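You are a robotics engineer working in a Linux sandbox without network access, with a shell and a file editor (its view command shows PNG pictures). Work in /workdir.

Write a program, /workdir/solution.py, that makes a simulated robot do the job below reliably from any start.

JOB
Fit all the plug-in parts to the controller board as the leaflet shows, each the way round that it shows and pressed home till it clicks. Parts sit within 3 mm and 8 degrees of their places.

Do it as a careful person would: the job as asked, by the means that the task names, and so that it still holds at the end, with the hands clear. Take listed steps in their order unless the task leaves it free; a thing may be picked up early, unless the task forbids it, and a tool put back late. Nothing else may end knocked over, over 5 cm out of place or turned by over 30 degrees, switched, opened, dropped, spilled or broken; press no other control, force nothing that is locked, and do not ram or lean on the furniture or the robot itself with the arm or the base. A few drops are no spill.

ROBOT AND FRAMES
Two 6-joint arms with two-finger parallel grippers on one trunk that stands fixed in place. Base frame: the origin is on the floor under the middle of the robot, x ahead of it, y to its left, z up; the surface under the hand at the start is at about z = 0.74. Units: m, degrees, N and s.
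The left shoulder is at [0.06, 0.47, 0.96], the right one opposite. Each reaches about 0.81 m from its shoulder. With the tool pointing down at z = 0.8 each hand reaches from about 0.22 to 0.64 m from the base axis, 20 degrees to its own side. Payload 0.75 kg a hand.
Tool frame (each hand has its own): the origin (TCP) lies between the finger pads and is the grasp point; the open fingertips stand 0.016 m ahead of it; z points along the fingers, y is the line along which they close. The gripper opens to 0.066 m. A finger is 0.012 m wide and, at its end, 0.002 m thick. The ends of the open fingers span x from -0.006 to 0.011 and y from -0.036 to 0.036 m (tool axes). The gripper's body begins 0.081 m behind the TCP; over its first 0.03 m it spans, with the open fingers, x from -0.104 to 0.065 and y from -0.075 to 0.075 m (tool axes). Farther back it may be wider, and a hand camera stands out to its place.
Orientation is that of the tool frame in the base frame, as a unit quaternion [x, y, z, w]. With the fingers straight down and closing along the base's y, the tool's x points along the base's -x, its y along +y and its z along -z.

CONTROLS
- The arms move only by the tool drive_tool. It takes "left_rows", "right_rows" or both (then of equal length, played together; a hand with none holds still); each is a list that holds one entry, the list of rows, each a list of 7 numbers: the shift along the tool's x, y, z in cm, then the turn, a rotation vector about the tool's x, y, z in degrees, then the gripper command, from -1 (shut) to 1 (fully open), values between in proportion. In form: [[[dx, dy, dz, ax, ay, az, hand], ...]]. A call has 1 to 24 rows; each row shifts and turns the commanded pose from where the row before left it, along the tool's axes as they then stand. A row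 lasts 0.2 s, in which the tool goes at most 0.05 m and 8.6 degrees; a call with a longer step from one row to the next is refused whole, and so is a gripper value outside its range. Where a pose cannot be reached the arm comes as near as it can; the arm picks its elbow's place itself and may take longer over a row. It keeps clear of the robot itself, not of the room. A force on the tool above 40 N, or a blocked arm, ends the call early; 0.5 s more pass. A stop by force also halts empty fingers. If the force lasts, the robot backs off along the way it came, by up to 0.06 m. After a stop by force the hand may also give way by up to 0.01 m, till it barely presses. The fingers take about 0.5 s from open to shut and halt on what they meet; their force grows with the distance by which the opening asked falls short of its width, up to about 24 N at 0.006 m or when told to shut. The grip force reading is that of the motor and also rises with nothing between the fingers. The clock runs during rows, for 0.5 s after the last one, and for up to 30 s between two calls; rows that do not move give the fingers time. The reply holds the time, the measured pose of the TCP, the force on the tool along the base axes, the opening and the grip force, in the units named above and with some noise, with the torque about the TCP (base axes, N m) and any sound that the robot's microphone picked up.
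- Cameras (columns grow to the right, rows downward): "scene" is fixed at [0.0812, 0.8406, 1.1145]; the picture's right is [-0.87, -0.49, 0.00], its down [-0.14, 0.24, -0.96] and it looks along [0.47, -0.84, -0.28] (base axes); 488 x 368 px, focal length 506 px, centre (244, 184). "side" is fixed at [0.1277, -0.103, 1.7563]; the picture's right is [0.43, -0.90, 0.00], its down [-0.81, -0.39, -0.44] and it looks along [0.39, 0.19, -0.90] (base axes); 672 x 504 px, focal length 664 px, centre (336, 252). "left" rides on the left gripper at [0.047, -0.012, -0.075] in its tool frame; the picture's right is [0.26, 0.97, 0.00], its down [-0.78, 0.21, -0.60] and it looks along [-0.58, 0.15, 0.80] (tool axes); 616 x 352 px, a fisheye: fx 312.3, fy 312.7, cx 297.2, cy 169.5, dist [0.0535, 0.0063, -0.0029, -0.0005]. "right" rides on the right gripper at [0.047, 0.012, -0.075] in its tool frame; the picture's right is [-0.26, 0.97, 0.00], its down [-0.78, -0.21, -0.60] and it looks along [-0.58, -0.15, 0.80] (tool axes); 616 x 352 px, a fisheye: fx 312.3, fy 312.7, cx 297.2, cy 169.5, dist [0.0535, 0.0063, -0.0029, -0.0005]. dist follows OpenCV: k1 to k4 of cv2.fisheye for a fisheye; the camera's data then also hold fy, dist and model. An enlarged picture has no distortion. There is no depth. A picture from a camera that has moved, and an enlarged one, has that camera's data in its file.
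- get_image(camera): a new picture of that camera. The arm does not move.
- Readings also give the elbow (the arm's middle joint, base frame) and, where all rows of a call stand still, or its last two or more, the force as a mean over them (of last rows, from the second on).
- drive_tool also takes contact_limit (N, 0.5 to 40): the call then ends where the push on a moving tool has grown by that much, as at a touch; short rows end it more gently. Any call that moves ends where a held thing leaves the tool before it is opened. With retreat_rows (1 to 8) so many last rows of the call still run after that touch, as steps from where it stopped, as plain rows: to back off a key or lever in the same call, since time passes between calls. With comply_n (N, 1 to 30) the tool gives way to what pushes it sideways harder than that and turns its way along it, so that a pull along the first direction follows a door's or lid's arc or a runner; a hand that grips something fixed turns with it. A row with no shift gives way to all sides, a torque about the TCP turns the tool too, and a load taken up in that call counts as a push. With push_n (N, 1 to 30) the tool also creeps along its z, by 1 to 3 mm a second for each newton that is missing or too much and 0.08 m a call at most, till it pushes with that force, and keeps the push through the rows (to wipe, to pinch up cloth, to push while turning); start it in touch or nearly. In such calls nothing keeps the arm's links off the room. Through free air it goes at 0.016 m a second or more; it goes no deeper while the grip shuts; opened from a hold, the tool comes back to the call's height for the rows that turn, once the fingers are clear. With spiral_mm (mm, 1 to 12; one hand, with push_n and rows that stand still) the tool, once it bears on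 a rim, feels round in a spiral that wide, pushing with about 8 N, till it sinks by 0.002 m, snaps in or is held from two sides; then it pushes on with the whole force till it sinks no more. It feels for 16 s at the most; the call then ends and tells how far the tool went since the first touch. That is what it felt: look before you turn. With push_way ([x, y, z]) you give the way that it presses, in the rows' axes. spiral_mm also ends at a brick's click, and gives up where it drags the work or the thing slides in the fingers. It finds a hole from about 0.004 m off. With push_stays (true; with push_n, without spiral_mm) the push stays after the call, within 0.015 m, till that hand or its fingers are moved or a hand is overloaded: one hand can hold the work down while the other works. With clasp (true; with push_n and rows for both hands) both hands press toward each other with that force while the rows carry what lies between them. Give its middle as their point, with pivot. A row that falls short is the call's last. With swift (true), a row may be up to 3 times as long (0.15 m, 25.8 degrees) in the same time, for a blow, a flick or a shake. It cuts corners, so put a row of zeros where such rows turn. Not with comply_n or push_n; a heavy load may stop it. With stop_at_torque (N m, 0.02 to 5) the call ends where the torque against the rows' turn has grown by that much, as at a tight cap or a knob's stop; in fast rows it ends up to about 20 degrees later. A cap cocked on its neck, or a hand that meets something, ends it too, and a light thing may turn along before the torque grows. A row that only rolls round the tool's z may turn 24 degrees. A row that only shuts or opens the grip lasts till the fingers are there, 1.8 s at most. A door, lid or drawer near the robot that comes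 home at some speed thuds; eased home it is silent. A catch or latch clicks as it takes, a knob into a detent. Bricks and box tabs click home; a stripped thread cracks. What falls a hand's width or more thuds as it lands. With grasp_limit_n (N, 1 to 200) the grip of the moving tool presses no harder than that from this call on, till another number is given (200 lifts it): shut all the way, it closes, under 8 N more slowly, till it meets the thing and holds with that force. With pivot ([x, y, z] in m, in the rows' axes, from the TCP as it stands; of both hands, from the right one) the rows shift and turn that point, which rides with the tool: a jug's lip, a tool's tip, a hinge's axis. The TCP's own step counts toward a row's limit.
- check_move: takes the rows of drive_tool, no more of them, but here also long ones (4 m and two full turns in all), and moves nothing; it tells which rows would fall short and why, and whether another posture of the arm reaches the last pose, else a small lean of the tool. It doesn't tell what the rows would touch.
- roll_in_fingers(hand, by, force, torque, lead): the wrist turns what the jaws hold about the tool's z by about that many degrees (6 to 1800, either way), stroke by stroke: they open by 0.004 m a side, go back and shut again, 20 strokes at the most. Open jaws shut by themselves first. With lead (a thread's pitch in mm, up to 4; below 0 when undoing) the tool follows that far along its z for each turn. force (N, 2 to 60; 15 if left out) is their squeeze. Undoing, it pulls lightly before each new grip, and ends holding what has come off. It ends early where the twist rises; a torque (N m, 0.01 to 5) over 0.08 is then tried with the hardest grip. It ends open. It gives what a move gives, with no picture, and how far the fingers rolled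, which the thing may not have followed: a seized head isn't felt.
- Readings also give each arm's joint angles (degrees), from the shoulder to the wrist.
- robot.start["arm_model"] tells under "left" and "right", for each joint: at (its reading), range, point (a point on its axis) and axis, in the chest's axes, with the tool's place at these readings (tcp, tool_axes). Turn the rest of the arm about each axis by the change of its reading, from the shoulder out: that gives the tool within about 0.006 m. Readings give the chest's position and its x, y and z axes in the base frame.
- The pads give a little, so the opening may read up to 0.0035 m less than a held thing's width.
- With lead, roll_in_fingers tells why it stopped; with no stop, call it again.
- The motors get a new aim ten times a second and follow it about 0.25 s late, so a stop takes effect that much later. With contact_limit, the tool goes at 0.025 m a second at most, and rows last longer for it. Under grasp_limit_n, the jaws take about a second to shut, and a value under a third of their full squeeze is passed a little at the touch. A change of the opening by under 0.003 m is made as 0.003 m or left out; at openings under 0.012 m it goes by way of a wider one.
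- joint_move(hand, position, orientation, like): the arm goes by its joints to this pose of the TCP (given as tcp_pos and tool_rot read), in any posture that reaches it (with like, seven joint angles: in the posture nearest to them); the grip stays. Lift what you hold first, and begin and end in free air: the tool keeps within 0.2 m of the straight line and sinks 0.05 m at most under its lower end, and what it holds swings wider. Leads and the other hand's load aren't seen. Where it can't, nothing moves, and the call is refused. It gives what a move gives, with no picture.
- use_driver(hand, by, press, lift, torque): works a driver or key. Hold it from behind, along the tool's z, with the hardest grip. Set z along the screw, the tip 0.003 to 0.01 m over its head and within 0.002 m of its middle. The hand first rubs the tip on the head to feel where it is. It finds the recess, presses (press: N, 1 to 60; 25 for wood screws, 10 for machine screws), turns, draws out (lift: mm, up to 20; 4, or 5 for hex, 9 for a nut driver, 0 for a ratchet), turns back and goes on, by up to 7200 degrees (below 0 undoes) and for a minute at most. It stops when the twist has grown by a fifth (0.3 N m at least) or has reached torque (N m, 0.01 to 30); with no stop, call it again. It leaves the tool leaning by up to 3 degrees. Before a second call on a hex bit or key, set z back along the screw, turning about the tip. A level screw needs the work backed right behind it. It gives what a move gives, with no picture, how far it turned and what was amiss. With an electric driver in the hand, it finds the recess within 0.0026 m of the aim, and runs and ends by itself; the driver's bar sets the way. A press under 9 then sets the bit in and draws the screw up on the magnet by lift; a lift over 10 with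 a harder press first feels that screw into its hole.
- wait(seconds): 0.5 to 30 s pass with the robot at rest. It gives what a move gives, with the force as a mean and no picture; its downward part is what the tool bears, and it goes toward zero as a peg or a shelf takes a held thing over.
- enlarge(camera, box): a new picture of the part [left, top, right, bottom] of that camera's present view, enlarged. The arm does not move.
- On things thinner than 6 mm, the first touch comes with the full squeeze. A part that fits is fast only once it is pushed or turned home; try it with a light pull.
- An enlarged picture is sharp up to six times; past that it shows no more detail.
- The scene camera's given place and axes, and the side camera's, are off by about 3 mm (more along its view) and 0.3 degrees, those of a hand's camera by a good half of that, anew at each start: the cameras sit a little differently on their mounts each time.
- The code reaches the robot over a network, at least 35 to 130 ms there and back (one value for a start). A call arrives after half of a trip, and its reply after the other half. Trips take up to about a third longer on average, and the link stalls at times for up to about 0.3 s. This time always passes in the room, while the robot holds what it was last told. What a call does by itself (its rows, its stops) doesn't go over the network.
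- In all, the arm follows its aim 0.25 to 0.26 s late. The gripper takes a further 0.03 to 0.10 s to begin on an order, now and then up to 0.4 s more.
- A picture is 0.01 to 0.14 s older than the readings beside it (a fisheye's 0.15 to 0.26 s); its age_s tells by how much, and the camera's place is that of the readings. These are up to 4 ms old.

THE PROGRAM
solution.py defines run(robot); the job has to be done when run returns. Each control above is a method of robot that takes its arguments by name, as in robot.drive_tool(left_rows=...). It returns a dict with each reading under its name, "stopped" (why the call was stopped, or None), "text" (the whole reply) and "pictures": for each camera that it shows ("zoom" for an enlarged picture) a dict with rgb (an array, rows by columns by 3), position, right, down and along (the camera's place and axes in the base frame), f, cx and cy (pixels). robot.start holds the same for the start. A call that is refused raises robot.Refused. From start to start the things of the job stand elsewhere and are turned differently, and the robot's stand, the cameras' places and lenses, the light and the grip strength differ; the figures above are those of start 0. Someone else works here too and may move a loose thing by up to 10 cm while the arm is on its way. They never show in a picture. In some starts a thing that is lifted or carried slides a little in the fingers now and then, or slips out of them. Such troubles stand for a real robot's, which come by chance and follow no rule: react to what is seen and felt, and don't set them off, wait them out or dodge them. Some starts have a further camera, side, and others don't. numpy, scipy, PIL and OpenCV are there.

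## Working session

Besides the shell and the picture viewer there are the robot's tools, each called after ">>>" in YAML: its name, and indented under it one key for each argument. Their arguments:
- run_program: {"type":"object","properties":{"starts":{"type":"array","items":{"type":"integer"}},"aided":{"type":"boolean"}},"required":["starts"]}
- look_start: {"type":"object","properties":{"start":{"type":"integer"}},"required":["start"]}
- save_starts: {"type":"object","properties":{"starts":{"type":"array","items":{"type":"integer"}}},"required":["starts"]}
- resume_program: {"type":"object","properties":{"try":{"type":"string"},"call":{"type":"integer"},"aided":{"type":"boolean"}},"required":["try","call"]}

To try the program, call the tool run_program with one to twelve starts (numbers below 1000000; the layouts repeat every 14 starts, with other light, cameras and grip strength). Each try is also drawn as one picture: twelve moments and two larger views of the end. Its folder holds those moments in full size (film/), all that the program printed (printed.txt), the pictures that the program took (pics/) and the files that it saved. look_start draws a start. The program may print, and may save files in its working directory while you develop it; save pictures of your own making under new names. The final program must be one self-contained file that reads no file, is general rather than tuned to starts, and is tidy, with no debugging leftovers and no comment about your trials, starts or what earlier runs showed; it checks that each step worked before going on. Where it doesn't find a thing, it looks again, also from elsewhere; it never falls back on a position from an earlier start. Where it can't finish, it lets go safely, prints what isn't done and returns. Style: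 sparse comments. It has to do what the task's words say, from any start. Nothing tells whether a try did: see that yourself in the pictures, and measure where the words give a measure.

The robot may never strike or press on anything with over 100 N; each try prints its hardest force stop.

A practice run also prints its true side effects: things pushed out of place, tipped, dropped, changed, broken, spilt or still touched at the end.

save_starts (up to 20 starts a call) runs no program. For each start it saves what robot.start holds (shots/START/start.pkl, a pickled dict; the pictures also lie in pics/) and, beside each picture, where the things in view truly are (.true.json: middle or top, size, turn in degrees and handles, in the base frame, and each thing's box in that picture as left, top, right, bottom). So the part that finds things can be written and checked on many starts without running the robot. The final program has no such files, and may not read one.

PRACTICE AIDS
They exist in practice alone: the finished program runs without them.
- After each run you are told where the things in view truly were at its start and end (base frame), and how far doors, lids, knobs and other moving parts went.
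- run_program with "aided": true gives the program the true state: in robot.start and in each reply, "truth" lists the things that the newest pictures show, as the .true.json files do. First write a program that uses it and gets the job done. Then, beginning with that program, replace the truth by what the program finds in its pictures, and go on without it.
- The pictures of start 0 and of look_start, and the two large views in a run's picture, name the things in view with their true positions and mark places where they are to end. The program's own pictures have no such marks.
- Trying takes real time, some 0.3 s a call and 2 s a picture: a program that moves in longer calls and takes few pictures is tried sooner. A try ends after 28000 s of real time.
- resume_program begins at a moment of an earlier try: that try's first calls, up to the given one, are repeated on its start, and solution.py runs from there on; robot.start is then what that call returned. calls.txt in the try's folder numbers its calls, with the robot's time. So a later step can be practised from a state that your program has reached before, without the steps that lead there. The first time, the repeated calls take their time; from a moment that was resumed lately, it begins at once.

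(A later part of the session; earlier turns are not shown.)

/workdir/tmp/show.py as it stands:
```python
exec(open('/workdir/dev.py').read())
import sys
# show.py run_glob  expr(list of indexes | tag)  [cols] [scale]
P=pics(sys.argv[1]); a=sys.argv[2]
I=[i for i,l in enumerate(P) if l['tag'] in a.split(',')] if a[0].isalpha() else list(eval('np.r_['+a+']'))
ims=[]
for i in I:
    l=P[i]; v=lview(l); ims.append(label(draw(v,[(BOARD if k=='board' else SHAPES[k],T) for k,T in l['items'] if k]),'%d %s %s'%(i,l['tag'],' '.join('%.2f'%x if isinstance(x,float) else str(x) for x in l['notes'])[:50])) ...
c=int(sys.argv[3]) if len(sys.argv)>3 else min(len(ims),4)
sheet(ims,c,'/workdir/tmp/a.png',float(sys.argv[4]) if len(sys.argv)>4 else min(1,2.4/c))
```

>>> run_program:
  starts: [0]

```text
start 0: the program ran to its end; ended at 2557 s after 1338 calls; force stops 2, the hardest at 42 N; side effects: none; picture: runs/028_start0/film.png
truly, at the start (base frame, m): controller board middle [0.559, 0.03, 0.772], turned -90.0 degrees; red driver module middle [0.631, 0.382, 0.759], turned 159.0 degrees; heat sink middle [0.547, 0.268, 0.76], turned 129.0 degrees; green terminal plug middle [0.445, 0.16, 0.758], turned -56.0 degrees; purple driver module middle [0.617, 0.273, 0.759], turned 42.0 degrees; heat sink middle [0.673, 0.327, 0.76], turned 122.0 degrees; green terminal plug middle [0.424, 0.044, 0.758], turned 131.0 degrees; blue driver module middle [0.513, 0.221, 0.759], turned -23.0 degrees; heat sink middle [0.611, 0.216, 0.76], turned 135.0 degrees; green terminal plug middle [0.442, 0.112, 0.758], turned 76.0 degrees; yellow driver module middle [0.673, 0.24, 0.759], turned 44.0 degrees; heat sink middle [0.643, 0.169, 0.76], turned -150.0 degrees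; green terminal plug middle [0.428, 0.276, 0.758], turned -90.0 degrees; teal processor module middle [0.614, -0.166, 0.759], turned 124.0 degrees; white regulator module middle [0.646, -0.303, 0.761], turned -125.0 degrees; orange relay middle [0.509, -0.191, 0.76], turned 132.0 degrees
truly, at the end (base frame, m): controller board middle [0.497, -0.027, 0.772], turned -89.0 degrees; red driver module middle [0.632, 0.382, 0.759], turned 159.0 degrees; heat sink middle [0.548, 0.268, 0.76], turned 130.0 degrees; green terminal plug middle [0.445, 0.16, 0.758], turned -56.0 degrees; purple driver module middle [0.618, 0.273, 0.759], turned 42.0 degrees; heat sink middle [0.674, 0.327, 0.76], turned 122.0 degrees; green terminal plug middle [0.408, 0.043, 0.758], turned 91.0 degrees; blue driver module middle [0.514, 0.221, 0.759], turned -23.0 degrees; heat sink middle [0.612, 0.216, 0.76], turned 135.0 degrees; green terminal plug middle [0.424, 0.112, 0.758], turned 67.0 degrees; yellow driver module middle [0.674, 0.24, 0.759], turned 44.0 degrees; heat sink middle [0.644, 0.169, 0.76], turned -150.0 degrees; green terminal plug middle [0.429, 0.276, 0.758], turned -90.0 degrees; teal processor module middle [0.453, 0.039, 0.785], turned -89.0 degrees; white regulator module middle [0.647, -0.303, 0.761], turned -125.0 degrees; orange relay middle [0.455, -0.113, 0.794], turned -89.0 degrees
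Not done: knob (it was not found)
```

```bash
cd /workdir; grep -vE "survey|sight" runs/028_start0/out.txt | cut -c1-190 | head -150
```

```text
   7.2 #0 board left 0.63
 137.5 ===== processor cpu 7.28 MB 200
 137.5 spot processor 618.0 -180.0 759.0 False 0.51 0.07 0.05 0.05 0.05 0.05
 150.0 #19 part right processor 0.61 0.97 611 0
 150.0 #20 part right processor 0.61 0.97 611 0
 150.0 #21 part right processor 0.61 0.97 611 0
 150.0 pick left inf right inf
 150.0 pick left inf right inf
 150.0 pick left inf right 2.9
 150.0 grasp right 51.70 tilt 20.84 in part 20.00 up 0.0 -0.0 1.0 q 28.2 56.1 56.4 3.0 46.7 -7.6
 161.3 #22 hover right 0.52 0.86 -0.1 0.1 -0.1 -0.1 0.1 0.1
 166.3 settled 0.97 -0.8 -0.3 -0.2 -0.1 -0.2 -0.0
 168.6 grip 51.70 50.20
 170.9 #23 held right 0.62 0.93 170 0.5 -0.3 0.2 0.0 0.4 -0.3 w 50.20
 170.9 direct right inf
 170.9 stop 2.71 across 15.50
 174.7 #24 held right 0.60 0.93 170 -0.1 -0.0 -0.0 -0.0 0.0 -0.0 w 50.20
 178.6 down 0.4 -0.8 0.2 0.1 -0.0 -0.1
 183.3 spot processor 350.6 0.6 747.5 True 0.07 0.05 0.05 0.05 0.05
 203.5 #25 part right processor 0.52 0.86 499 0
 203.5 #26 part right processor 0.52 0.86 499 0
 203.5 #27 part left processor 0.52 0.86 499 0
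 203.5 pick left 0.1 right inf
 203.5 grasp left 51.70 tilt 7.14 in part 8.00 up -0.0 -0.0 1.0 q 54.1 52.4 64.3 7.8 64.1 79.7
 214.9 #28 hover left 0.51 0.91 -0.6 0.1 -0.2 0.0 0.1 0.1
 221.8 settled 0.98 -0.8 -0.5 -0.1 0.0 -0.1 -0.1
 224.1 grip 51.70 50.20
 226.3 #29 held left 0.53 0.93 171 0.6 1.3 -0.4 0.2 0.4 -0.1 w 50.20
 226.3 direct left -0.96
 234.4 insert left tilt 8.39 q 41.3 52.9 55.9 -5.6 64.8 -136.2
 236.1 view right far 0.22 cost 3.33 ray 0.6 0.6 -0.4
 239.5 #30 held left 0.51 0.84 258 -0.3 0.3 0.7 1.3 -0.6 0.0 w 50.20
 239.5 #31 held right 0.51 0.84 258 -0.3 0.3 0.7 1.3 -0.6 0.0 w 50.20
 241.7 above 0.7 -0.0 0.8 0.2 -0.2 -0.1
 241.7 above 0.7 -0.0 0.8 0.2 -0.2 -0.1
 242.9   step 7 to -1.0 0.0 bias 0.0 0.0 miss -1.4 0.3 5.9 F 1.3 -0.9 5.4 rot 0.1 0.1 -0.1 sh 53.0
 244.2   step 7 to 0.0 0.0 bias 0.8 -0.2 miss -1.0 0.1 5.4 F -8.4 -0.9 9.4 rot 0.3 0.3 -0.1 sh 53.9
 245.4   step 7 to 0.0 0.0 bias 1.4 -0.3 miss -1.0 -0.1 4.3 F -10.6 -0.4 10.0 rot 0.3 0.5 -0.1 sh 54.1
 246.7   step 11 to 0.0 0.0 bias 1.8 -0.2 miss -0.6 -0.2 3.3 F -11.3 -0.6 13.6 rot 0.5 0.6 0.0 sh 54.7
 247.9   step 15 to 0.0 0.0 bias 2.1 -0.1 miss 0.2 -0.1 2.4 F -4.2 -1.2 17.7 rot 0.3 0.5 -0.1 sh 55.2
 249.2   step 19 to 0.0 0.0 bias 2.0 -0.1 miss 0.6 0.3 0.9 F -2.9 -1.7 20.4 rot 0.2 0.2 -0.0 sh 55.7
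 250.4 !! left snap 
 250.4   step 23 to 0.0 0.0 bias 1.8 -0.2 miss 0.7 0.2 -0.8 F 1.1 -0.1 21.3 rot 0.1 -0.0 -0.1 sh 55.9
 251.8 after True 0.2 0.3 -0.5 0.0 0.0 -0.2
 255.2 #32 sits right 0.58 0.92 -0.1 0.6 0.7 -0.2 0.6 -0.5
 255.2 ===== red fuse cpu 19.83 MB 383
 255.2 spot red fuse 499.0 -127.0 759.0 False 0.63 0.52
 255.2 TIGHT left -14.51
 272.1 #33 part right red fuse 0.72 1.12 224 0
 272.1 #34 part right red fuse 0.72 1.12 224 0
 272.1 #35 part right red fuse 0.72 1.12 224 0
 272.1 pick left inf right inf
 272.1 pick left inf right inf
 272.1 pick left inf right 8.5
 272.1 pick left inf right 10.0
 272.1 grasp right 19.00 tilt 2.20 in part 92.00 up 0.0 1.0 0.0 q 38.7 55.8 55.6 1.7 67.2 -46.5
 281.2 #36 hover right 0.68 1.09 -0.0 0.1 0.3 0.0 -0.0 0.0
 288.0 settled 0.64 -0.2 -0.5 -0.4 -0.0 -0.0 0.1
 290.3 grip 19.00 18.20
 292.5 #37 held right 0.56 0.96 44 -0.0 0.1 0.6 -0.9 -0.2 -0.1 w 18.20
 292.5 direct right inf
 292.5 stop 6.58 across 13.89
 298.3 #38 held right 0.62 1.02 49 -0.1 0.0 -0.9 2.8 1.1 1.3 w 18.20
 302.4 down 2.5 1.9 1.1 0.2 -0.3 0.3
 307.1 spot red fuse 352.0 -0.5 744.5 True 0.52
 316.5 #39 part right red fuse 0.70 1.08 219 0
 316.5 #40 part right red fuse 0.70 1.08 219 0
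 316.5 #41 part right red fuse 0.70 1.08 219 0
 316.5 pick left inf right 4.1
 316.5 pick left inf right 5.6
 316.5 pick left 8.3 right 4.1
 316.5 grasp right 19.00 tilt 38.09 in part 52.00 up -0.0 -1.0 -0.0 q 45.6 51.7 75.9 49.0 50.8 -103.9
 326.3 #42 hover right 0.57 0.89 -0.3 0.0 0.0 -0.1 0.0 -0.0
 334.3 settled 2.30 -0.1 -1.8 -1.4 0.4 -0.7 0.4
 336.6 grip 19.00 17.80
 338.9 #43 held right 0.81 1.23 43 -0.3 -1.1 -0.5 0.5 0.4 -0.4 w 17.80
 338.9 direct right 2.41
 344.5 insert right tilt 50.79 q 47.9 60.6 54.9 -59.1 41.6 -94.2
 346.1 view left far 0.22 cost 4.05 ray -0.1 -0.9 -0.5
 351.3 #44 held right 0.60 0.97 58 -0.0 0.2 -1.8 -1.2 0.2 0.2 w 17.80
 351.3 #45 held left 0.60 0.97 58 -0.0 0.2 -1.8 -1.2 0.2 0.2 w 17.80
 353.1 above 0.8 2.1 0.9 0.0 -0.4 0.3
 354.2 above 1.2 0.7 -0.5 -0.2 -0.2 -0.2
 355.4   step 7 to -1.0 -0.0 bias 0.0 0.0 miss -1.9 -1.4 6.5 F -5.9 -0.9 7.4 rot -0.6 -0.0 0.2 sh 59.7
 356.7   step 7 to 0.0 0.0 bias 1.1 0.8 miss 0.5 -1.4 5.9 F -9.8 -2.1 9.8 rot -0.7 -0.1 0.1 sh 60.7
 357.9   step 11 to 0.0 0.0 bias 0.9 1.4 miss 1.0 -1.6 5.7 F -5.1 -1.5 12.3 rot -0.6 -0.4 -0.1 sh 61.1
 359.1   step 15 to 0.0 0.0 bias 0.6 2.0 miss 1.1 -1.6 5.7 F 1.1 0.4 12.8 rot -0.7 -0.6 0.1 sh 61.4
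 360.6 #46 held right 0.55 0.94 55 0.9 -2.1 1.3 -6.8 -4.3 -1.7 w 17.80
 360.6 #47 held left 0.55 0.94 55 0.9 -2.1 1.3 -6.8 -4.3 -1.7 w 17.80
 360.6 after False 1.7 -0.8 6.8 -6.4 -5.6 -1.6
 363.9 #48 held right 0.59 0.97 61 -0.3 0.6 -0.3 2.6 2.4 1.4 w 17.80
 363.9 #49 held left 0.59 0.97 61 -0.3 0.6 -0.3 2.6 2.4 1.4 w 17.80
 365.7 above 1.8 1.6 -0.2 0.1 -0.1 0.1
 367.8 above 0.4 0.8 -0.4 0.1 -0.1 0.2
 369.1   step 7 to -1.0 -0.3 bias 0.0 0.0 miss -0.8 -1.0 6.9 F -0.9 1.3 7.6 rot -0.2 -0.1 0.2 sh 58.9
 370.3   step 7 to 0.0 -0.3 bias 0.5 0.4 miss -0.5 -1.1 6.8 F -7.9 -1.9 10.1 rot -0.2 -0.1 0.2 sh 59.7
 371.5   step 7 to 0.0 -0.3 bias 0.7 0.9 miss -0.1 -1.3 6.8 F -9.2 -1.5 9.9 rot -0.1 -0.2 0.1 sh 59.8
 372.8   step 7 to 0.0 -0.3 bias 0.8 1.5 miss 0.5 -1.6 6.7 F -9.9 -1.9 10.1 rot -0.2 -0.3 0.0 sh 59.8
 374.1   step 7 to 0.0 -0.3 bias 0.5 2.3 miss 0.5 -1.7 6.7 F -6.2 -2.0 9.6 rot -0.2 -0.3 -0.1 sh 59.8
 375.4   step 7 to 0.0 -0.3 bias 0.1 3.5 miss 0.5 -1.6 6.7 F -3.8 -0.6 9.4 rot -0.3 -0.2 -0.2 sh 59.8
 376.6   step 7 to 0.0 -0.3 bias -0.4 4.7 miss 0.5 -1.6 6.7 F -3.4 -1.3 8.3 rot -0.3 -0.2 -0.2 sh 59.8
 377.9   step 7 to 0.0 -0.3 bias -0.8 5.6 miss 0.5 -1.6 6.7 F 0.1 -0.9 8.7 rot -0.4 -0.2 -0.2 sh 59.7
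 379.1   step 7 to 0.0 -0.3 bias -0.8 5.6 miss 0.4 -1.5 6.7 F -1.2 -1.0 7.7 rot -0.4 -0.2 -0.2 sh 59.7
 380.4   step 7 to 0.0 -0.3 bias -0.8 5.6 miss 0.5 -1.6 6.7 F -5.3 -2.6 9.3 rot -0.3 -0.2 -0.4 sh 59.7
 381.6   step 11 to 0.0 -0.3 bias -0.8 5.6 miss 0.5 -1.6 6.6 F -1.8 -0.9 11.5 rot -0.3 -0.5 -0.4 sh 60.1
 382.9   step 15 to 0.0 0.0 bias -0.8 5.6 miss 0.6 -1.6 6.5 F 3.3 -0.5 12.8 rot -0.4 -0.7 -0.2 sh 60.5
 384.3 #50 held right 0.57 0.95 58 0.5 -1.5 0.5 -4.3 -2.1 -1.0 w 18.20
 384.3 #51 held left 0.57 0.95 58 0.5 -1.5 0.5 -4.3 -2.1 -1.0 w 18.20
 384.3 after False 1.7 -0.4 6.8 -3.6 -2.6 -1.1
 387.4 #52 held right 0.59 0.97 60 -0.1 0.6 0.0 1.8 1.4 1.1 w 17.80
 387.4 #53 held left 0.59 0.97 60 -0.1 0.6 0.0 1.8 1.4 1.1 w 17.80
 389.2 above 1.3 0.8 -1.0 0.1 -0.1 0.3
 389.2 above 1.3 0.8 -1.0 0.1 -0.1 0.3
 390.5   step 7 to -1.1 0.8 bias 0.0 0.0 miss -2.0 -1.1 7.3 F -1.9 0.0 7.2 rot -0.2 -0.0 -0.2 sh 59.2
 391.8   step 7 to -0.1 0.8 bias 1.1 1.2 miss -0.2 -0.5 5.6 F -6.2 -1.6 8.0 rot -0.4 0.2 -0.4 sh 60.0
 393.1   step 11 to -0.1 0.8 bias 1.1 1.7 miss 0.6 -0.7 5.2 F -3.6 1.0 10.7 rot -0.3 -0.3 -0.3 sh 60.7
 394.4   step 15 to 0.0 0.0 bias 0.9 2.0 miss 0.2 -0.9 3.1 F 1.2 -0.5 12.8 rot -0.9 -0.3 -0.0 sh 61.0
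 395.6   step 19 to 0.0 0.0 bias 0.8 2.3 miss 0.8 -1.3 2.7 F -5.2 -0.8 18.2 rot -0.8 -0.7 0.1 sh 62.0
 397.1 #54 held right 0.56 0.92 49 0.1 -1.7 0.6 -4.3 -0.4 -1.2 w 18.20
 397.1 #55 held left 0.56 0.92 49 0.1 -1.7 0.6 -4.3 -0.4 -1.2 w 18.20
 397.1 after False 0.7 -0.6 3.2 -3.5 -1.5 -0.9
 413.6 #56 examine right 0.80 1.20 0.1 -0.4 3.2 -2.6 1.0 0.8
 413.6 #57 examine right 0.80 1.20 0.1 -0.4 3.2 -2.6 1.0 0.8
 413.6 #58 examine right 0.80 1.20 0.1 -0.4 3.2 -2.6 1.0 0.8
 413.6 poke right tilt 35.00 q 36.3 56.7 52.9 7.5 35.8 -102.5
 419.8   step 7 to 0.2 -0.6 bias 0.0 0.0 miss 0.7 -1.1 4.3 F 3.0 0.3 7.6 rot 0.2 -0.2 -0.1 sh 56.4
 421.0   step 10 to 0.0 0.0 bias -0.3 0.4 miss 0.6 -1.0 4.3 F 1.5 0.1 8.4 rot 0.1 -0.2 -0.1 sh 56.5
 422.2   step 14 to 0.0 0.0 bias -0.6 1.1 miss 0.1 -0.9 4.0 F 0.1 -1.1 13.5 rot 0.4 -0.3 -0.3 sh 57.0
 423.5   step 18 to 0.0 0.0 bias -0.7 1.4 miss -0.1 -1.0 3.8 F -2.6 -0.3 18.3 rot 0.5 -0.2 -0.6 sh 57.9
 424.7   step 22 to 0.0 0.0 bias -0.7 1.8 miss -0.4 -1.1 3.7 F -5.5 -0.3 21.6 rot 0.2 -0.1 -0.8 sh 58.7
 426.0 !! right snap 
 426.0   step 26 to 0.0 0.0 bias -0.5 2.2 miss -0.4 -0.6 0.6 F -2.8 -1.0 24.0 rot 0.3 -0.1 -0.7 sh 59.5
 436.6 #59 examine right 0.76 1.15 0.1 -0.2 0.0 -1.4 -0.1 0.5
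 436.6 #60 examine right 0.76 1.15 0.1 -0.2 0.0 -1.4 -0.1 0.5
 436.6 #61 examine right 0.76 1.15 0.1 -0.2 0.0 -1.4 -0.1 0.5
 436.6 ===== blue fuse cpu 37.55 MB 481
 436.6 spot blue fuse 371.0 -105.0 747.0 False 0.60 0.46
 449.4 #62 part right blue fuse 0.68 1.07 214 0
 449.4 #63 part right blue fuse 0.68 1.07 214 0
 449.4 #64 part right blue fuse 0.68 1.07 214 0
 449.4 pick left inf right 7.0
 449.4 pick left inf right 8.5
 449.4 pick left 11.4 right 7.0
 449.4 pick left 12.8 right 8.5
 449.4 grasp right 19.00 tilt 26.25 in part 64.00 up 0.0 1.0 -0.0 q 52.8 67.7 38.3 -5.5 99.7 -11.8
 459.5 #65 hover right 0.71 1.13 -0.3 0.0 0.6 0.0 0.0 -0.0
 464.1 settled 0.32 -0.1 0.3 -0.1 0.0 -0.1 0.1
 466.4 grip 19.00 17.80
 468.7 #66 held right 0.69 1.08 52 -0.1 -1.2 -0.3 -7.4 0.2 -1.4 w 17.80
 468.7 direct right 3.57
```

View /workdir/runs/028_start0/film.png

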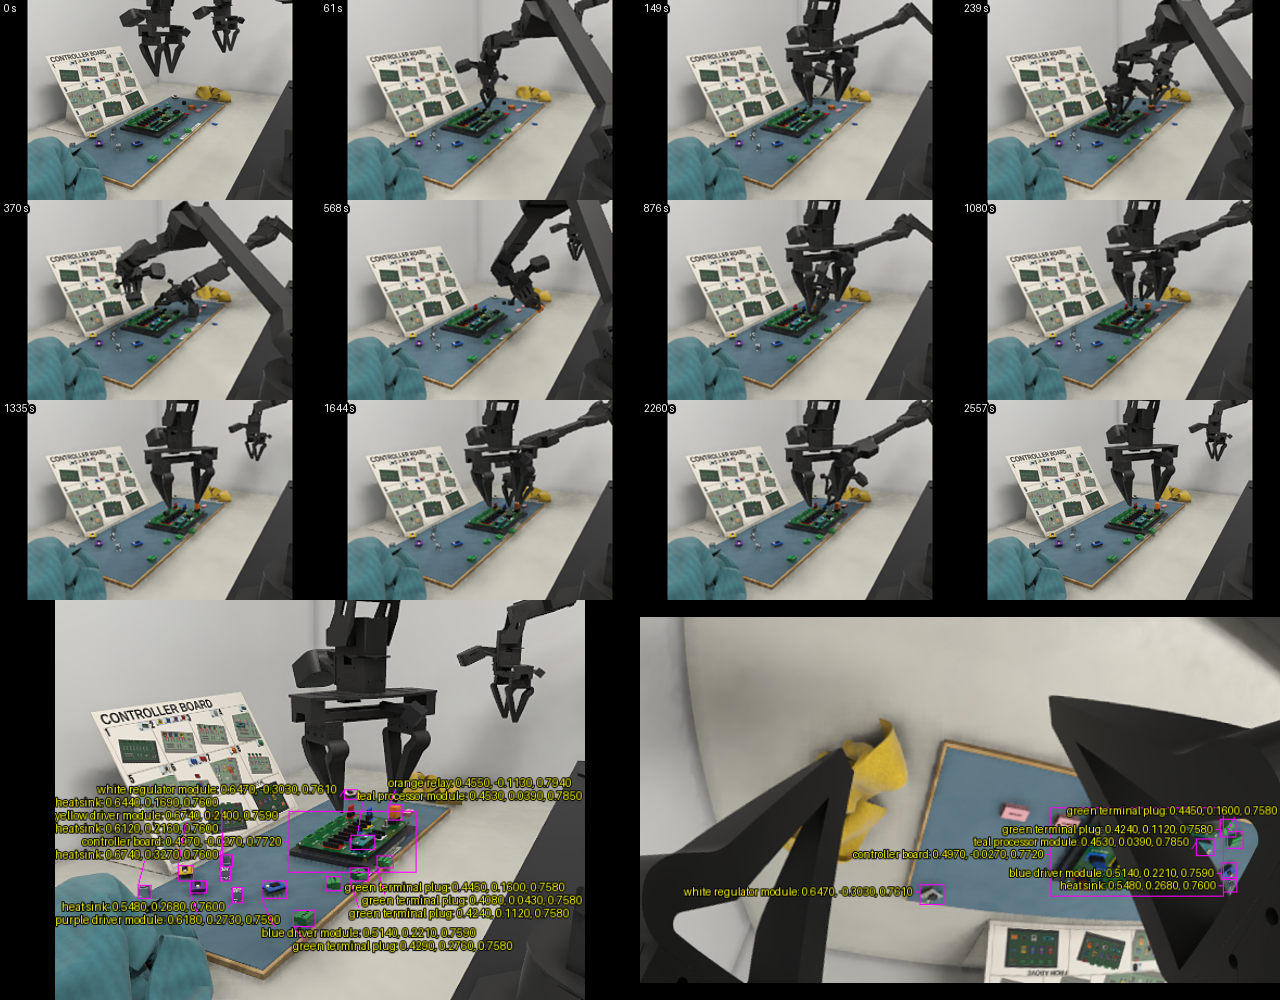

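```bash
cd /workdir && awk '$1>468 && $1<1100' runs/028_start0/out.txt | grep -vE "survey|sight| pick |above|held left|#[0-9]*[02468] (part|examine)" | cut -c1-150 | head -150
```

```text
 468.7 #66 held right 0.69 1.08 52 -0.1 -1.2 -0.3 -7.4 0.2 -1.4 w 17.80
 468.7 direct right 3.57
 468.7 stop 6.74 across 13.16
 474.6 insert right tilt 56.67 q 51.6 55.0 69.6 -77.4 41.1 106.9
 476.2 view left far 0.18 cost 2.66 ray -0.2 -0.8 -0.6
 481.0 #67 held right 0.64 1.02 82 0.2 -0.6 -0.7 2.7 -0.6 1.5 w 17.80
 485.4   step 7 to -1.0 -0.0 bias 0.0 0.0 miss -2.3 -1.1 7.3 F -1.1 1.3 6.8 rot -0.2 0.0 -0.2 sh 54.8
 486.6   step 7 to 0.0 0.0 bias 1.4 0.7 miss -0.1 -1.1 6.9 F -8.6 -1.7 11.0 rot -0.5 -0.0 -0.1 sh 55.7
 487.9   step 7 to 0.0 0.0 bias 1.5 1.3 miss 0.6 -0.4 5.5 F -6.8 -0.3 9.6 rot -0.7 -0.2 0.3 sh 55.8
 489.1   step 11 to 0.0 0.0 bias 1.2 1.5 miss 1.1 -0.6 5.4 F -0.2 0.5 10.4 rot -0.4 -0.5 0.1 sh 56.4
 490.3   step 15 to 0.0 0.0 bias 0.8 1.7 miss 1.0 -0.4 4.7 F 1.4 -0.5 12.1 rot -0.5 -0.5 0.3 sh 56.6
 491.6   step 19 to 0.0 0.0 bias 0.4 1.9 miss -0.1 0.1 2.1 F 0.2 -0.9 15.1 rot -1.0 -0.5 0.4 sh 57.2
 492.8 !! right snap 
 492.8   step 23 to 0.0 0.0 bias 0.4 1.8 miss -0.4 0.4 -0.0 F -2.8 -0.2 21.1 rot -1.0 -0.6 0.5 sh 58.4
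 494.3 after True -0.1 0.6 0.1 -0.6 1.3 0.6
 497.8 #69 sits left 0.40 0.81 0.5 -0.4 0.7 0.2 -0.0 0.1
 497.8 ===== relay cpu 45.36 MB 481
 497.8 spot relay 513.0 -199.0 759.0 False 0.61 0.08 0.07 0.06 0.06 0.05
 515.7 #71 part right relay 0.68 1.08 355 0
 515.7 grasp right 22.00 tilt 2.46 in part 92.00 up 0.0 1.0 0.0 q 32.1 48.0 70.9 0.7 58.7 -10.7
 527.8 #73 hover right 0.59 0.97 0.0 0.0 0.2 -0.0 -0.0 -0.0
 535.4 settled 0.78 0.6 -0.4 0.4 0.2 -0.1 0.1
 537.7 grip 22.00 21.10
 540.0 #74 held right 0.39 0.73 54 0.1 0.9 0.6 3.0 -0.1 0.1 w 21.10
 540.0 direct right inf
 540.0 stop inf across 6.62
 551.8 #75 held right 0.58 0.92 131 0.1 -0.5 -0.1 -2.3 0.8 0.3 w 21.10
 551.8 offer 1.19 0.1 0.0 0.0 0.0 -0.0 0.0
 557.7 settled 0.95 0.2 0.5 -0.8 -0.0 0.0 -0.1
 560.0 grip 16.00 14.90
 568.6 direct left inf
 568.6 stop 2.80 across 15.50
 578.8 down 1.7 0.4 0.6 0.0 -0.2 -0.0
 583.5 spot relay 351.0 1.3 755.3 True 0.09 0.07 0.06 0.06 0.05
 597.3 #79 part right relay 0.64 1.01 256 0
 597.3 #81 part left relay 0.64 1.01 256 0
 597.3 grasp right 22.00 tilt 19.69 in part 20.00 up -0.0 0.0 1.0 q 54.7 45.2 78.9 16.5 40.5 134.7
 608.4 #82 hover right 0.75 1.09 0.1 0.3 -0.0 0.1 -0.1 0.1
 615.1 settled 0.98 0.4 0.7 -0.6 -0.1 -0.2 0.3
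 617.4 grip 22.00 21.10
 619.6 #83 held right 0.81 1.20 69 0.2 0.4 0.0 1.4 -0.3 0.5 w 21.10
 619.6 direct right -0.82
 629.2 insert right tilt 21.47 q 48.5 53.6 54.6 -19.1 59.3 -123.0
 630.9 view left far 0.18 cost 3.98 ray 0.0 -1.0 -0.2
 637.8 #84 held right 0.56 0.95 102 -0.8 -0.8 -1.5 -0.9 0.2 -0.2 w 20.80
 641.3   step 7 to -1.0 -0.0 bias 0.0 0.0 miss -1.3 0.4 6.8 F -2.1 -0.3 2.8 rot -0.1 0.1 -0.1 sh 52.8
 642.5   step 7 to 0.0 0.0 bias 0.8 -0.3 miss -0.5 0.3 5.7 F -8.5 -0.3 8.3 rot -0.4 0.2 -0.1 sh 53.6
 643.8   step 11 to 0.0 0.0 bias 1.0 -0.4 miss -0.3 0.1 4.7 F -3.9 0.7 12.4 rot -0.4 0.0 0.1 sh 54.1
 645.0   step 15 to 0.0 0.0 bias 1.1 -0.4 miss -0.2 -0.1 4.4 F -4.1 0.4 15.0 rot -0.5 -0.1 -0.1 sh 54.5
 646.4   step 19 to 0.0 0.0 bias 1.2 -0.4 miss -0.0 -0.0 3.5 F -8.8 -0.3 19.2 rot -0.5 -0.1 -0.0 sh 55.1
 647.6 !! right snap 
 647.6   step 23 to 0.0 0.0 bias 1.2 -0.4 miss -0.2 -0.4 0.3 F -4.6 0.7 21.8 rot -0.6 -0.2 0.1 sh 55.9
 649.1 after True -0.4 0.1 0.5 -0.1 0.8 0.3
 652.4 #86 sits left 0.48 0.81 0.2 0.1 0.5 0.2 -0.1 0.0
 652.4 ===== knob cpu 61.32 MB 603
 652.4 spot knob 572.0 -255.0 759.0 False 0.66 0.46 0.31 0.17 0.15 0.15
 669.2 #87 part right knob 0.69 1.05 194 0
 669.2 #89 part right knob 0.69 1.05 194 0
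 669.2 grasp right 18.00 tilt 24.02 in part 24.00 up -0.0 0.0 1.0 q 34.0 55.9 58.7 -26.0 68.7 -75.6
 677.3 #90 hover right 0.76 1.13 -0.1 -0.2 -0.0 -0.0 0.1 -0.0
 685.1 settled 1.18 0.2 -0.8 -0.8 0.0 -0.1 -0.1
 687.4 grip 18.00 17.20
 689.6 #91 held right 0.70 1.10 44 -0.5 0.1 0.1 -1.3 1.3 0.0 w 17.20
 689.6 direct right 0.29
 699.2 insert right tilt 25.96 q 43.3 52.7 58.7 8.5 44.2 158.3
 701.1 view left far 0.15 cost 2.35 ray 0.0 -0.9 -0.4
 704.4 #92 held right 0.60 0.90 67 0.4 -0.2 1.3 0.7 -1.6 -0.0 w 17.20
 708.2   step 7 to -1.0 0.0 bias 0.0 0.0 miss -1.8 0.4 10.1 F -7.4 0.5 7.4 rot 0.1 0.2 0.1 sh 52.6
 709.4   step 7 to 0.0 0.0 bias 1.1 -0.2 miss -0.8 0.2 2.2 F -2.1 -0.2 1.5 rot -0.2 0.4 0.1 sh 53.4
 710.7   step 11 to 0.0 0.0 bias 1.4 -0.3 miss -0.1 0.1 1.4 F -7.8 0.0 13.1 rot -0.3 0.1 0.3 sh 54.5
 711.9   step 15 to 0.0 0.0 bias 1.4 -0.3 miss 0.1 0.2 1.2 F -7.6 0.0 16.1 rot -0.3 0.1 0.3 sh 54.9
 713.1   step 19 to 0.0 0.0 bias 1.4 -0.4 miss 0.3 0.2 1.0 F -3.0 1.0 21.5 rot -0.2 -0.2 0.6 sh 55.5
 714.4   step 23 to 0.0 0.0 bias 1.3 -0.4 miss 0.3 0.1 1.0 F -8.3 1.9 26.3 rot -0.3 -0.2 0.6 sh 56.2
 715.6   step 27 to 0.0 0.0 bias 1.0 -0.6 miss 0.4 0.1 0.9 F -5.1 1.1 31.9 rot -0.3 -0.3 0.7 sh 56.9
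 717.1 #94 held right 0.53 0.78 49 0.3 -0.3 -0.5 -1.9 -0.3 0.0 w 16.80
 717.1 after False 0.2 -0.3 0.5 -2.3 -0.8 0.9
 737.9 #97 examine right 0.69 0.97 -0.2 0.4 -1.2 0.6 0.7 -2.2
 737.9 poke right tilt 25.00 q 43.2 53.0 55.9 8.9 47.2 159.4
 753.1   step 7 to 0.2 -0.2 bias 0.0 0.0 miss -0.1 -0.6 0.7 F -0.9 0.6 8.4 rot 0.1 0.1 -0.2 sh 52.5
 754.3   step 10 to 0.0 0.0 bias 0.1 0.3 miss 0.0 -0.7 0.6 F -3.7 -0.3 13.1 rot 0.2 0.0 -0.2 sh 53.1
 755.6 !! right snap 
 755.6   step 14 to 0.0 0.0 bias 0.0 0.5 miss -0.2 -0.6 -0.3 F -3.3 0.3 13.2 rot 0.1 -0.0 -0.3 sh 53.4
 772.3 #99 examine right 0.68 0.98 -0.0 0.1 -2.4 0.3 0.4 1.2
 772.3 #101 examine right 0.68 0.98 -0.0 0.1 -2.4 0.3 0.4 1.2
 772.3 poke right tilt 25.00 q 43.2 53.0 55.9 8.9 47.2 159.4
 778.5   step 7 to -0.0 -0.1 bias 0.0 0.0 miss 0.1 -0.5 -0.5 F 0.6 -0.6 8.1 rot -0.1 0.0 0.0 sh 52.6
 779.8   step 10 to 0.0 0.0 bias -0.0 0.2 miss 0.2 -0.5 -0.6 F -1.7 -0.4 12.3 rot 0.1 -0.0 -0.0 sh 53.0
 781.0   step 14 to 0.0 0.0 bias -0.1 0.4 miss 0.0 -0.5 -0.6 F 0.4 0.2 12.8 rot 0.1 -0.1 -0.0 sh 53.4
 782.2   step 18 to 0.0 0.0 bias -0.1 0.6 miss 0.2 -0.5 -0.7 F 0.0 -0.1 17.5 rot 0.1 -0.3 -0.1 sh 53.9
 783.5   step 22 to 0.0 0.0 bias -0.2 0.8 miss 0.3 -0.5 -0.9 F -0.8 -0.6 22.1 rot 0.2 -0.3 -0.2 sh 54.7
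 784.7   step 26 to 0.0 0.0 bias -0.3 1.0 miss 0.3 -0.5 -0.8 F 0.6 -1.1 25.8 rot 0.3 -0.3 -0.2 sh 55.3
 786.0   step 30 to 0.0 0.0 bias -0.6 1.4 miss 0.5 -0.8 -0.7 F -0.1 -0.8 34.6 rot 0.4 -0.3 -0.2 sh 56.0
 787.2   step 33 to 0.0 0.0 bias -0.8 1.7 miss 0.3 -0.7 -0.7 F -2.9 -0.7 33.7 rot 0.5 -0.4 -0.3 sh 56.0
 788.5   step 36 to 0.0 0.0 bias -0.9 2.0 miss 0.5 -0.8 -0.7 F -1.6 -0.9 38.8 rot 0.5 -0.5 -0.3 sh 57.0
 789.2 !! right None stopped in row 1 (right hand): the force on the tool passed its limit at 41 N (the readings are from after the stop); the command
 789.2   step 50 to 0.0 0.0 bias -1.1 2.3 miss 1.7 0.5 0.4 F 2.8 0.4 -0.4 rot 0.8 -0.7 -0.3 sh 53.0
 790.6 TEXT right stops so far: 1, the hardest at 41 N
 796.4 RESYNC right 18.27 1.47 32.8 51.0 58.1 42.7 63.3 31.6
 808.6 #103 examine right 0.69 0.98 -0.2 0.1 -2.5 0.2 1.1 -1.7
 808.6 poke right tilt 25.00 q 43.2 53.0 55.9 8.9 47.2 159.4
 824.7   step 7 to -0.1 -0.1 bias 0.0 0.0 miss -1.1 1.0 -0.0 F -3.0 0.5 5.2 rot 0.1 -0.0 -0.1 sh 53.0
 826.0   step 10 to 0.0 0.0 bias 0.7 -0.6 miss -1.1 1.0 -0.2 F -3.3 0.3 7.7 rot 0.1 -0.0 -0.1 sh 53.4
 827.2   step 14 to 0.0 0.0 bias 1.1 -1.0 miss -0.9 0.9 -0.4 F -0.6 0.9 13.4 rot 0.1 -0.1 -0.0 sh 53.9
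 828.5   step 18 to 0.0 0.0 bias 1.5 -1.4 miss -0.7 0.7 -0.4 F -6.1 1.8 16.1 rot 0.2 0.2 -0.1 sh 54.5
 829.7   step 22 to 0.0 0.0 bias 1.7 -1.6 miss -0.5 0.8 -0.5 F -4.7 -0.4 22.9 rot 0.1 0.1 0.1 sh 55.3
 831.0   step 26 to 0.0 0.0 bias 1.9 -1.9 miss -0.3 0.9 -0.6 F -8.5 -0.0 25.7 rot 0.2 0.2 0.0 sh 56.1
 832.2   step 30 to 0.0 0.0 bias 2.0 -2.3 miss -0.1 1.1 -0.8 F -11.3 0.2 31.2 rot 0.2 0.2 -0.0 sh 56.9
 833.6   step 33 to 0.0 0.0 bias 2.1 -2.7 miss -0.1 1.1 -0.8 F -11.7 1.2 34.7 rot 0.3 0.3 0.2 sh 57.4
 834.8   step 36 to 0.0 0.0 bias 2.2 -3.4 miss 0.1 1.3 -0.9 F -9.0 0.4 37.7 rot 0.4 0.2 0.3 sh 58.0
 835.5 !! right None stopped in row 1 (right hand): the force on the tool passed its limit at 42 N (the readings are from after the stop); the command
 835.5   step 50 to 0.0 0.0 bias 1.9 -3.8 miss 1.4 2.5 0.2 F 3.1 0.0 0.0 rot 0.7 -0.1 0.3 sh 53.3
 837.0 TEXT right stops so far: 2, the hardest at 42 N
 847.2 RESYNC right 16.43 1.63 46.2 46.5 59.9 -9.3 55.3 -53.6
 855.1 #105 examine right 0.68 0.99 -0.2 0.2 -2.5 0.8 1.0 -1.6
 855.1 #107 examine right 0.68 0.99 -0.2 0.2 -2.5 0.8 1.0 -1.6
 855.1 grasp right 18.00 tilt 25.14 in part 24.00 up -0.0 -0.0 1.0 q 40.4 56.7 51.4 18.5 52.9 133.0
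 868.8 #108 hover right 0.76 1.05 -0.1 -0.4 -0.0 0.0 -0.1 -0.0
 876.5 settled 0.82 0.3 0.1 -0.8 0.0 -0.2 -0.0
 878.8 grip 18.00 17.20
 884.1 SETBACK it did not come up as it should
 889.1 spot knob 513.1 -22.1 788.0 True 0.46 0.31 0.17 0.15 0.14 0.06
 898.0 #109 part right knob 0.70 1.00 147 0
 898.0 #111 part right knob 0.70 1.00 147 0
 898.0 grasp right 18.00 tilt 24.08 in part 24.00 up -0.0 -0.0 1.0 q 41.0 55.6 52.2 16.9 53.4 -45.5
 909.0 #112 hover right 0.60 0.93 0.2 -0.2 0.1 -0.1 -0.0 -0.0
 916.7 settled 2.86 -1.6 -0.8 -2.3 -0.1 0.0 0.1
 919.0 grip 18.00 17.20
 924.3 SETBACK it did not come up as it should
 929.5 spot knob 507.1 -28.1 788.1 True 0.46 0.31 0.17 0.15 0.14 0.06
 949.4 #113 part right knob 0.64 0.93 134 0
 949.4 #115 part right knob 0.64 0.93 134 0
 949.4 grasp right 18.00 tilt 24.76 in part 24.00 up 0.0 0.0 1.0 q 52.8 58.2 48.4 -24.0 62.3 -110.5
 956.7 #116 hover right 0.67 0.97 0.3 0.4 0.0 0.0 0.0 0.0
 961.1 settled 0.43 -0.2 0.3 -0.3 0.1 0.2 0.4
 963.4 grip 18.00 17.20
 968.7 SETBACK it did not come up as it should
 973.7 spot knob 499.1 -35.5 788.2 True 0.46 0.43 0.31 0.17 0.15 0.14
 991.0 #117 part right knob 0.64 0.95 163 0
 991.0 #119 part right knob 0.64 0.95 163 0
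 991.0 grasp right 18.00 tilt 24.12 in part 24.00 up 0.0 0.0 1.0 q 51.6 52.3 59.7 -22.0 53.0 -122.7
 997.8 #120 hover right 0.64 0.96 -0.2 0.0 0.0 -0.0 0.0 -0.0
1004.5 settled 0.45 -0.4 0.2 -0.1 -0.1 -0.1 0.0
1006.8 grip 18.00 16.80
1011.9 SETBACK it did not come up as it should
1016.8 spot knob 492.8 -42.1 788.2 True 0.46 0.31 0.21 0.17 0.15 0.14
1030.9 #121 part right knob 0.63 0.94 143 0
1030.9 #123 part right knob 0.63 0.94 143 0
1030.9 grasp right 18.00 tilt 24.71 in part 24.00 up 0.0 0.0 1.0 q 51.6 49.9 65.1 -22.8 49.1 -122.0
1039.0 #124 hover right 0.66 0.98 0.1 -0.1 -0.0 0.0 0.0 0.0
1046.8 settled 0.71 0.1 -0.6 0.2 0.1 -0.1 -0.2
```

```bash
cd /workdir && python3 tmp/show.py 028_start0 "30,31,32,44,45,69,86,93,99,101" 5 0.62; grep -B1 -E "sits" runs/028_start0/out.txt | cut -c1-120; grep -n "stopped" runs/028_start0/calls.txt | cut -c1-600 | head -3; ls runs/028_start0
```

```text
 255.2 sight right 0.48 977 -0.0 0.1 0.1 0.0 0.1 -0.0
 255.2 #32 sits right 0.58 0.92 -0.1 0.6 0.7 -0.2 0.6 -0.5
--
 497.8 sight left 0.51 754 0.3 0.1 -0.2 0.1 -0.1 0.1
 497.8 #69 sits left 0.40 0.81 0.5 -0.4 0.7 0.2 -0.0 0.1
--
 652.4 sight left 0.49 344 -0.2 -0.2 0.1 -0.1 -0.0 0.0
 652.4 #86 sits left 0.48 0.81 0.2 0.1 0.5 0.2 -0.1 0.0
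calls.txt
film
film.png
log.pk
out.txt
pics
printed.txt
solution.py
```

View /workdir/tmp/a.png

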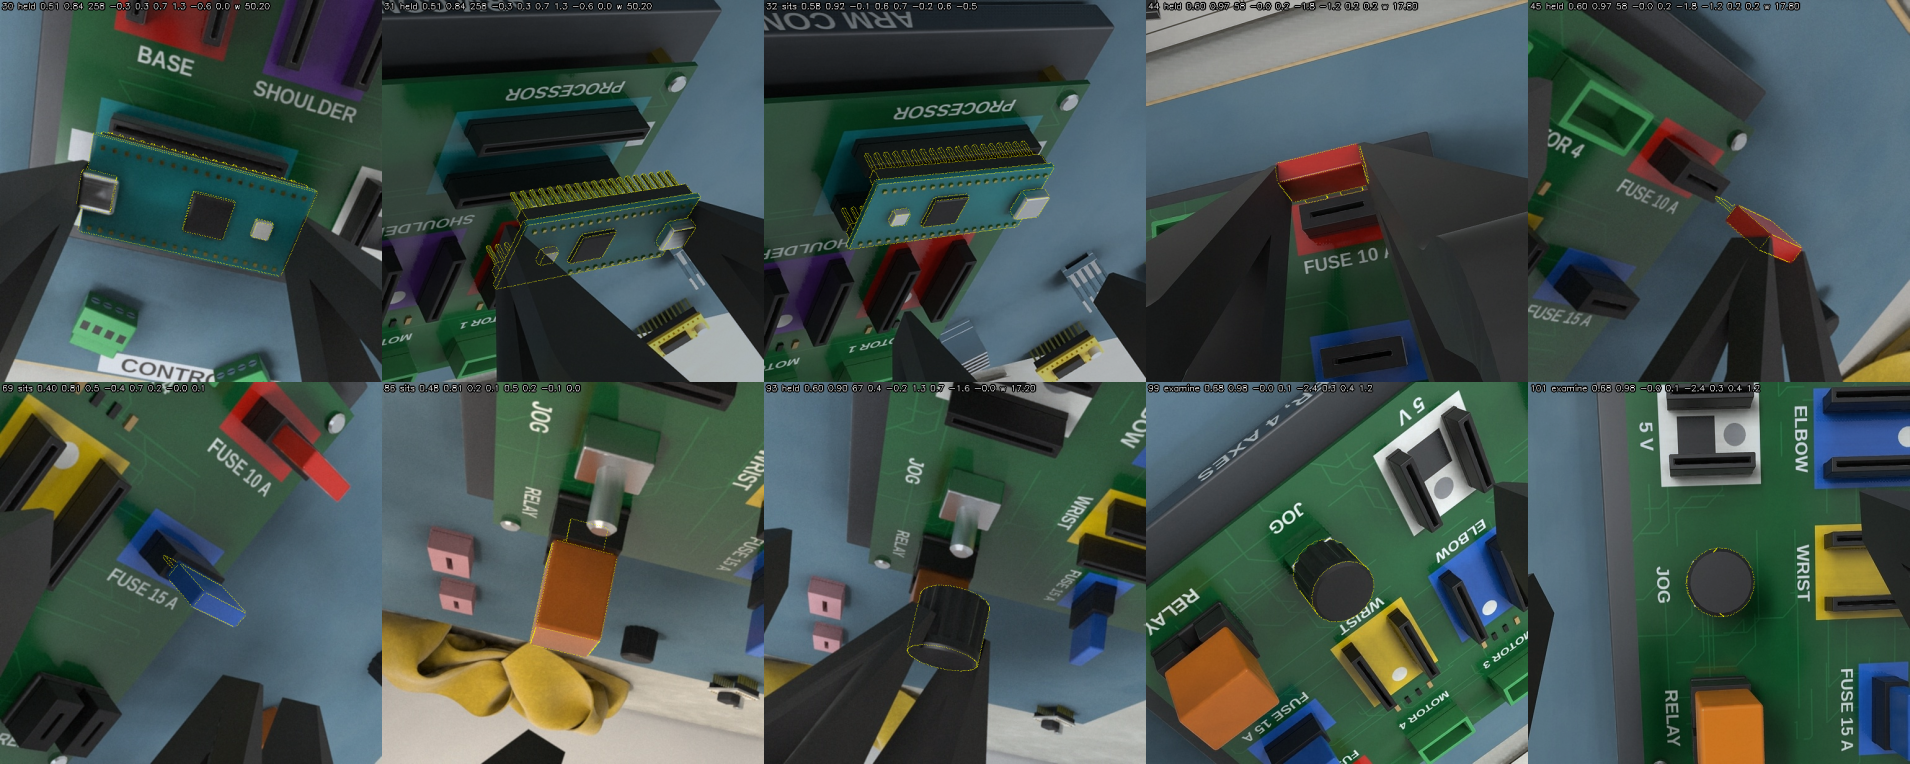

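```bash
cd /workdir && awk '$1<1000' runs/028_start0/out.txt | grep sight | awk '{printf "%s %s %s %s %s,%s,%s %s,%s,%s | ", int($1),substr($3,1,1),$4,$5,$6,$7,$8,$9,$10,$11; if(NR%4==0) print ""}'; echo; grep -n "joint_move" runs/028_start0/calls.txt | head -5; sed -n 1,4p runs/028_start0/calls.txt | cut -c1-200; ls -l --time-style=full-iso runs/028_start0/pics | awk 'NR%60==2{print $7,$9}'; ls runs/028_start0/pics | wc -l; tail -1 runs/028_start0/out.txt
```

```text
14 r 0.66 3357 -12.5,4.7,0.6 3.1,-2.3,3.0 | 19 r 0.58 2811 2.4,2.4,-0.3 0.5,-0.1,-0.2 | 22 r 0.62 3145 -0.4,0.1,0.3 -0.1,-0.1,-0.1 | 26 r 0.62 2857 -0.7,-0.5,0.1 -0.0,0.0,0.1 | 
33 r 0.59 2513 0.1,-0.3,-0.3 -0.0,0.0,0.0 | 38 r 0.72 2739 -0.4,-0.3,-0.1 -0.0,0.1,0.0 | 40 r 0.71 2245 -0.2,-0.0,0.1 -0.0,-0.0,0.1 | 44 r 0.74 2126 0.2,0.2,-0.1 0.0,-0.1,-0.0 | 
52 l 0.64 3622 9.2,7.1,5.5 -0.5,-1.7,1.4 | 57 l 0.58 3042 -5.1,-4.1,-1.5 -0.3,0.2,-0.1 | 60 l 0.60 2942 0.1,0.2,-0.1 0.0,-0.1,-0.0 | 64 l 0.61 3309 0.3,0.1,0.3 0.1,-0.1,0.0 | 
70 l 0.57 2863 0.1,-0.2,-0.2 -0.0,0.1,0.1 | 75 l 0.62 2690 -0.1,0.3,0.1 0.1,-0.0,0.0 | 78 l 0.63 3320 0.2,-0.1,-0.1 -0.1,-0.1,0.0 | 81 l 0.66 2980 0.2,-0.1,0.1 -0.1,-0.0,-0.0 | 
239 l 0.56 664 -0.0,-0.0,-0.3 -0.1,0.1,-0.0 | 239 r 0.50 1029 -0.1,0.1,0.5 0.0,0.1,-0.0 | 255 r 0.48 977 -0.0,0.1,0.1 0.0,0.1,-0.0 | 351 r 0.51 254 0.0,0.1,0.1 -0.0,-0.1,-0.0 | 
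351 l 0.48 630 0.1,0.1,-0.1 0.1,-0.1,0.1 | 360 r 0.48 225 -0.0,0.1,-0.0 0.0,0.0,-0.0 | 360 l 0.46 675 -0.2,0.4,-0.2 0.1,-0.1,0.1 | 363 r 0.55 245 0.0,0.2,0.1 -0.1,-0.1,-0.0 | 
363 l 0.49 655 -0.1,0.2,-0.1 0.0,-0.1,0.1 | 384 r 0.42 196 0.0,0.1,-0.0 -0.0,-0.1,-0.0 | 384 l 0.46 660 0.0,0.2,-0.3 0.1,-0.1,0.0 | 387 r 0.55 230 -0.3,0.0,-0.1 -0.1,-0.1,-0.0 | 
387 l 0.49 654 -0.1,0.2,0.1 0.0,-0.0,0.0 | 397 r 0.38 198 -0.2,0.1,0.3 -0.1,-0.0,0.0 | 397 l 0.48 614 -0.0,0.2,-0.2 0.1,-0.0,0.0 | 413 r 0.66 702 -0.4,0.2,-0.2 -0.1,-0.1,-0.0 | 
413 r 0.65 1310 0.7,0.1,-0.1 0.1,-0.1,0.0 | 413 r 0.64 1033 0.1,0.1,-0.2 0.2,-0.0,0.0 | 436 r 0.61 919 -0.3,0.3,-0.5 0.1,-0.0,0.0 | 436 r 0.56 1357 0.6,0.1,-0.0 0.1,-0.1,0.0 | 
436 r 0.65 1039 0.0,0.2,-0.3 0.2,0.0,0.0 | 481 r 0.56 582 0.2,0.3,0.1 -0.1,-0.1,-0.0 | 481 l 0.50 788 0.2,0.1,0.0 0.0,-0.1,0.1 | 497 l 0.51 754 0.3,0.1,-0.2 0.1,-0.1,0.1 | 
637 r 0.62 381 0.2,-0.1,-0.3 0.0,-0.1,0.0 | 637 l 0.53 395 0.0,0.0,0.0 -0.1,-0.1,-0.0 | 652 l 0.49 344 -0.2,-0.2,0.1 -0.1,-0.0,0.0 | 704 r 0.67 832 -0.1,0.1,-0.3 -0.1,-0.1,0.0 | 
704 l 0.57 735 0.3,0.0,-0.0 -0.1,-0.1,-0.0 | 717 r 0.64 607 -0.2,0.1,-0.0 0.0,-0.2,0.0 | 717 l 0.58 759 0.1,-0.1,-0.3 -0.1,-0.1,-0.0 | 737 r 0.67 1539 -0.1,0.4,0.1 -0.0,-0.0,0.0 | 
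737 r 0.60 1746 -0.2,0.0,0.0 -0.0,0.0,0.0 | 737 r 0.65 1148 -1.1,0.3,-0.0 -0.0,-0.1,0.2 | 772 r 0.69 1597 -0.0,0.2,0.1 0.0,-0.0,-0.0 | 772 r 0.46 1112 -0.0,0.0,0.0 -0.1,-0.1,0.0 | 
772 r 0.68 1069 0.0,0.4,-0.0 0.2,-0.1,-0.0 | 808 r 0.65 1535 0.3,0.2,-0.4 0.0,-0.1,-0.0 | 808 r 0.48 914 0.0,0.2,0.1 -0.1,-0.2,0.1 | 808 r 0.65 1102 -0.5,0.2,-0.0 -0.1,-0.1,0.0 | 
855 r 0.61 1893 -0.3,0.1,-0.2 -0.1,-0.0,-0.0 | 855 r 0.60 917 -0.3,0.2,0.1 -0.0,-0.2,0.1 | 855 r 0.65 1133 -0.5,0.2,-0.1 -0.1,-0.1,0.0 | 
1:1 1.4 s joint_move
2:2 3.6 s joint_move
451:451 797.2 s joint_move
477:477 848.0 s joint_move
1064:1064 1972.1 s joint_move
1 1.4 s joint_move
2 3.6 s joint_move
3 7.2 s drive_tool
4 7.4 s enlarge
00:00:00.000000000 000_left.json
00:00:00.000000000 076_zoom.json
00:00:00.000000000 1041_zoom.json
00:00:00.000000000 1106_zoom.json
00:00:00.000000000 1169_zoom.json
00:00:00.000000000 1233_zoom.json
00:00:00.000000000 1294_zoom.json
00:00:00.000000000 1358_zoom.json
00:00:00.000000000 176_zoom.json
00:00:00.000000000 307_zoom.json
00:00:00.000000000 458_zoom.json
00:00:00.000000000 651_zoom.json
00:00:00.000000000 778_zoom.json
00:00:00.000000000 893_zoom.json
00:00:00.000000000 974_zoom.json
866
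2557.4 END cpu 340.68 MB 603
```

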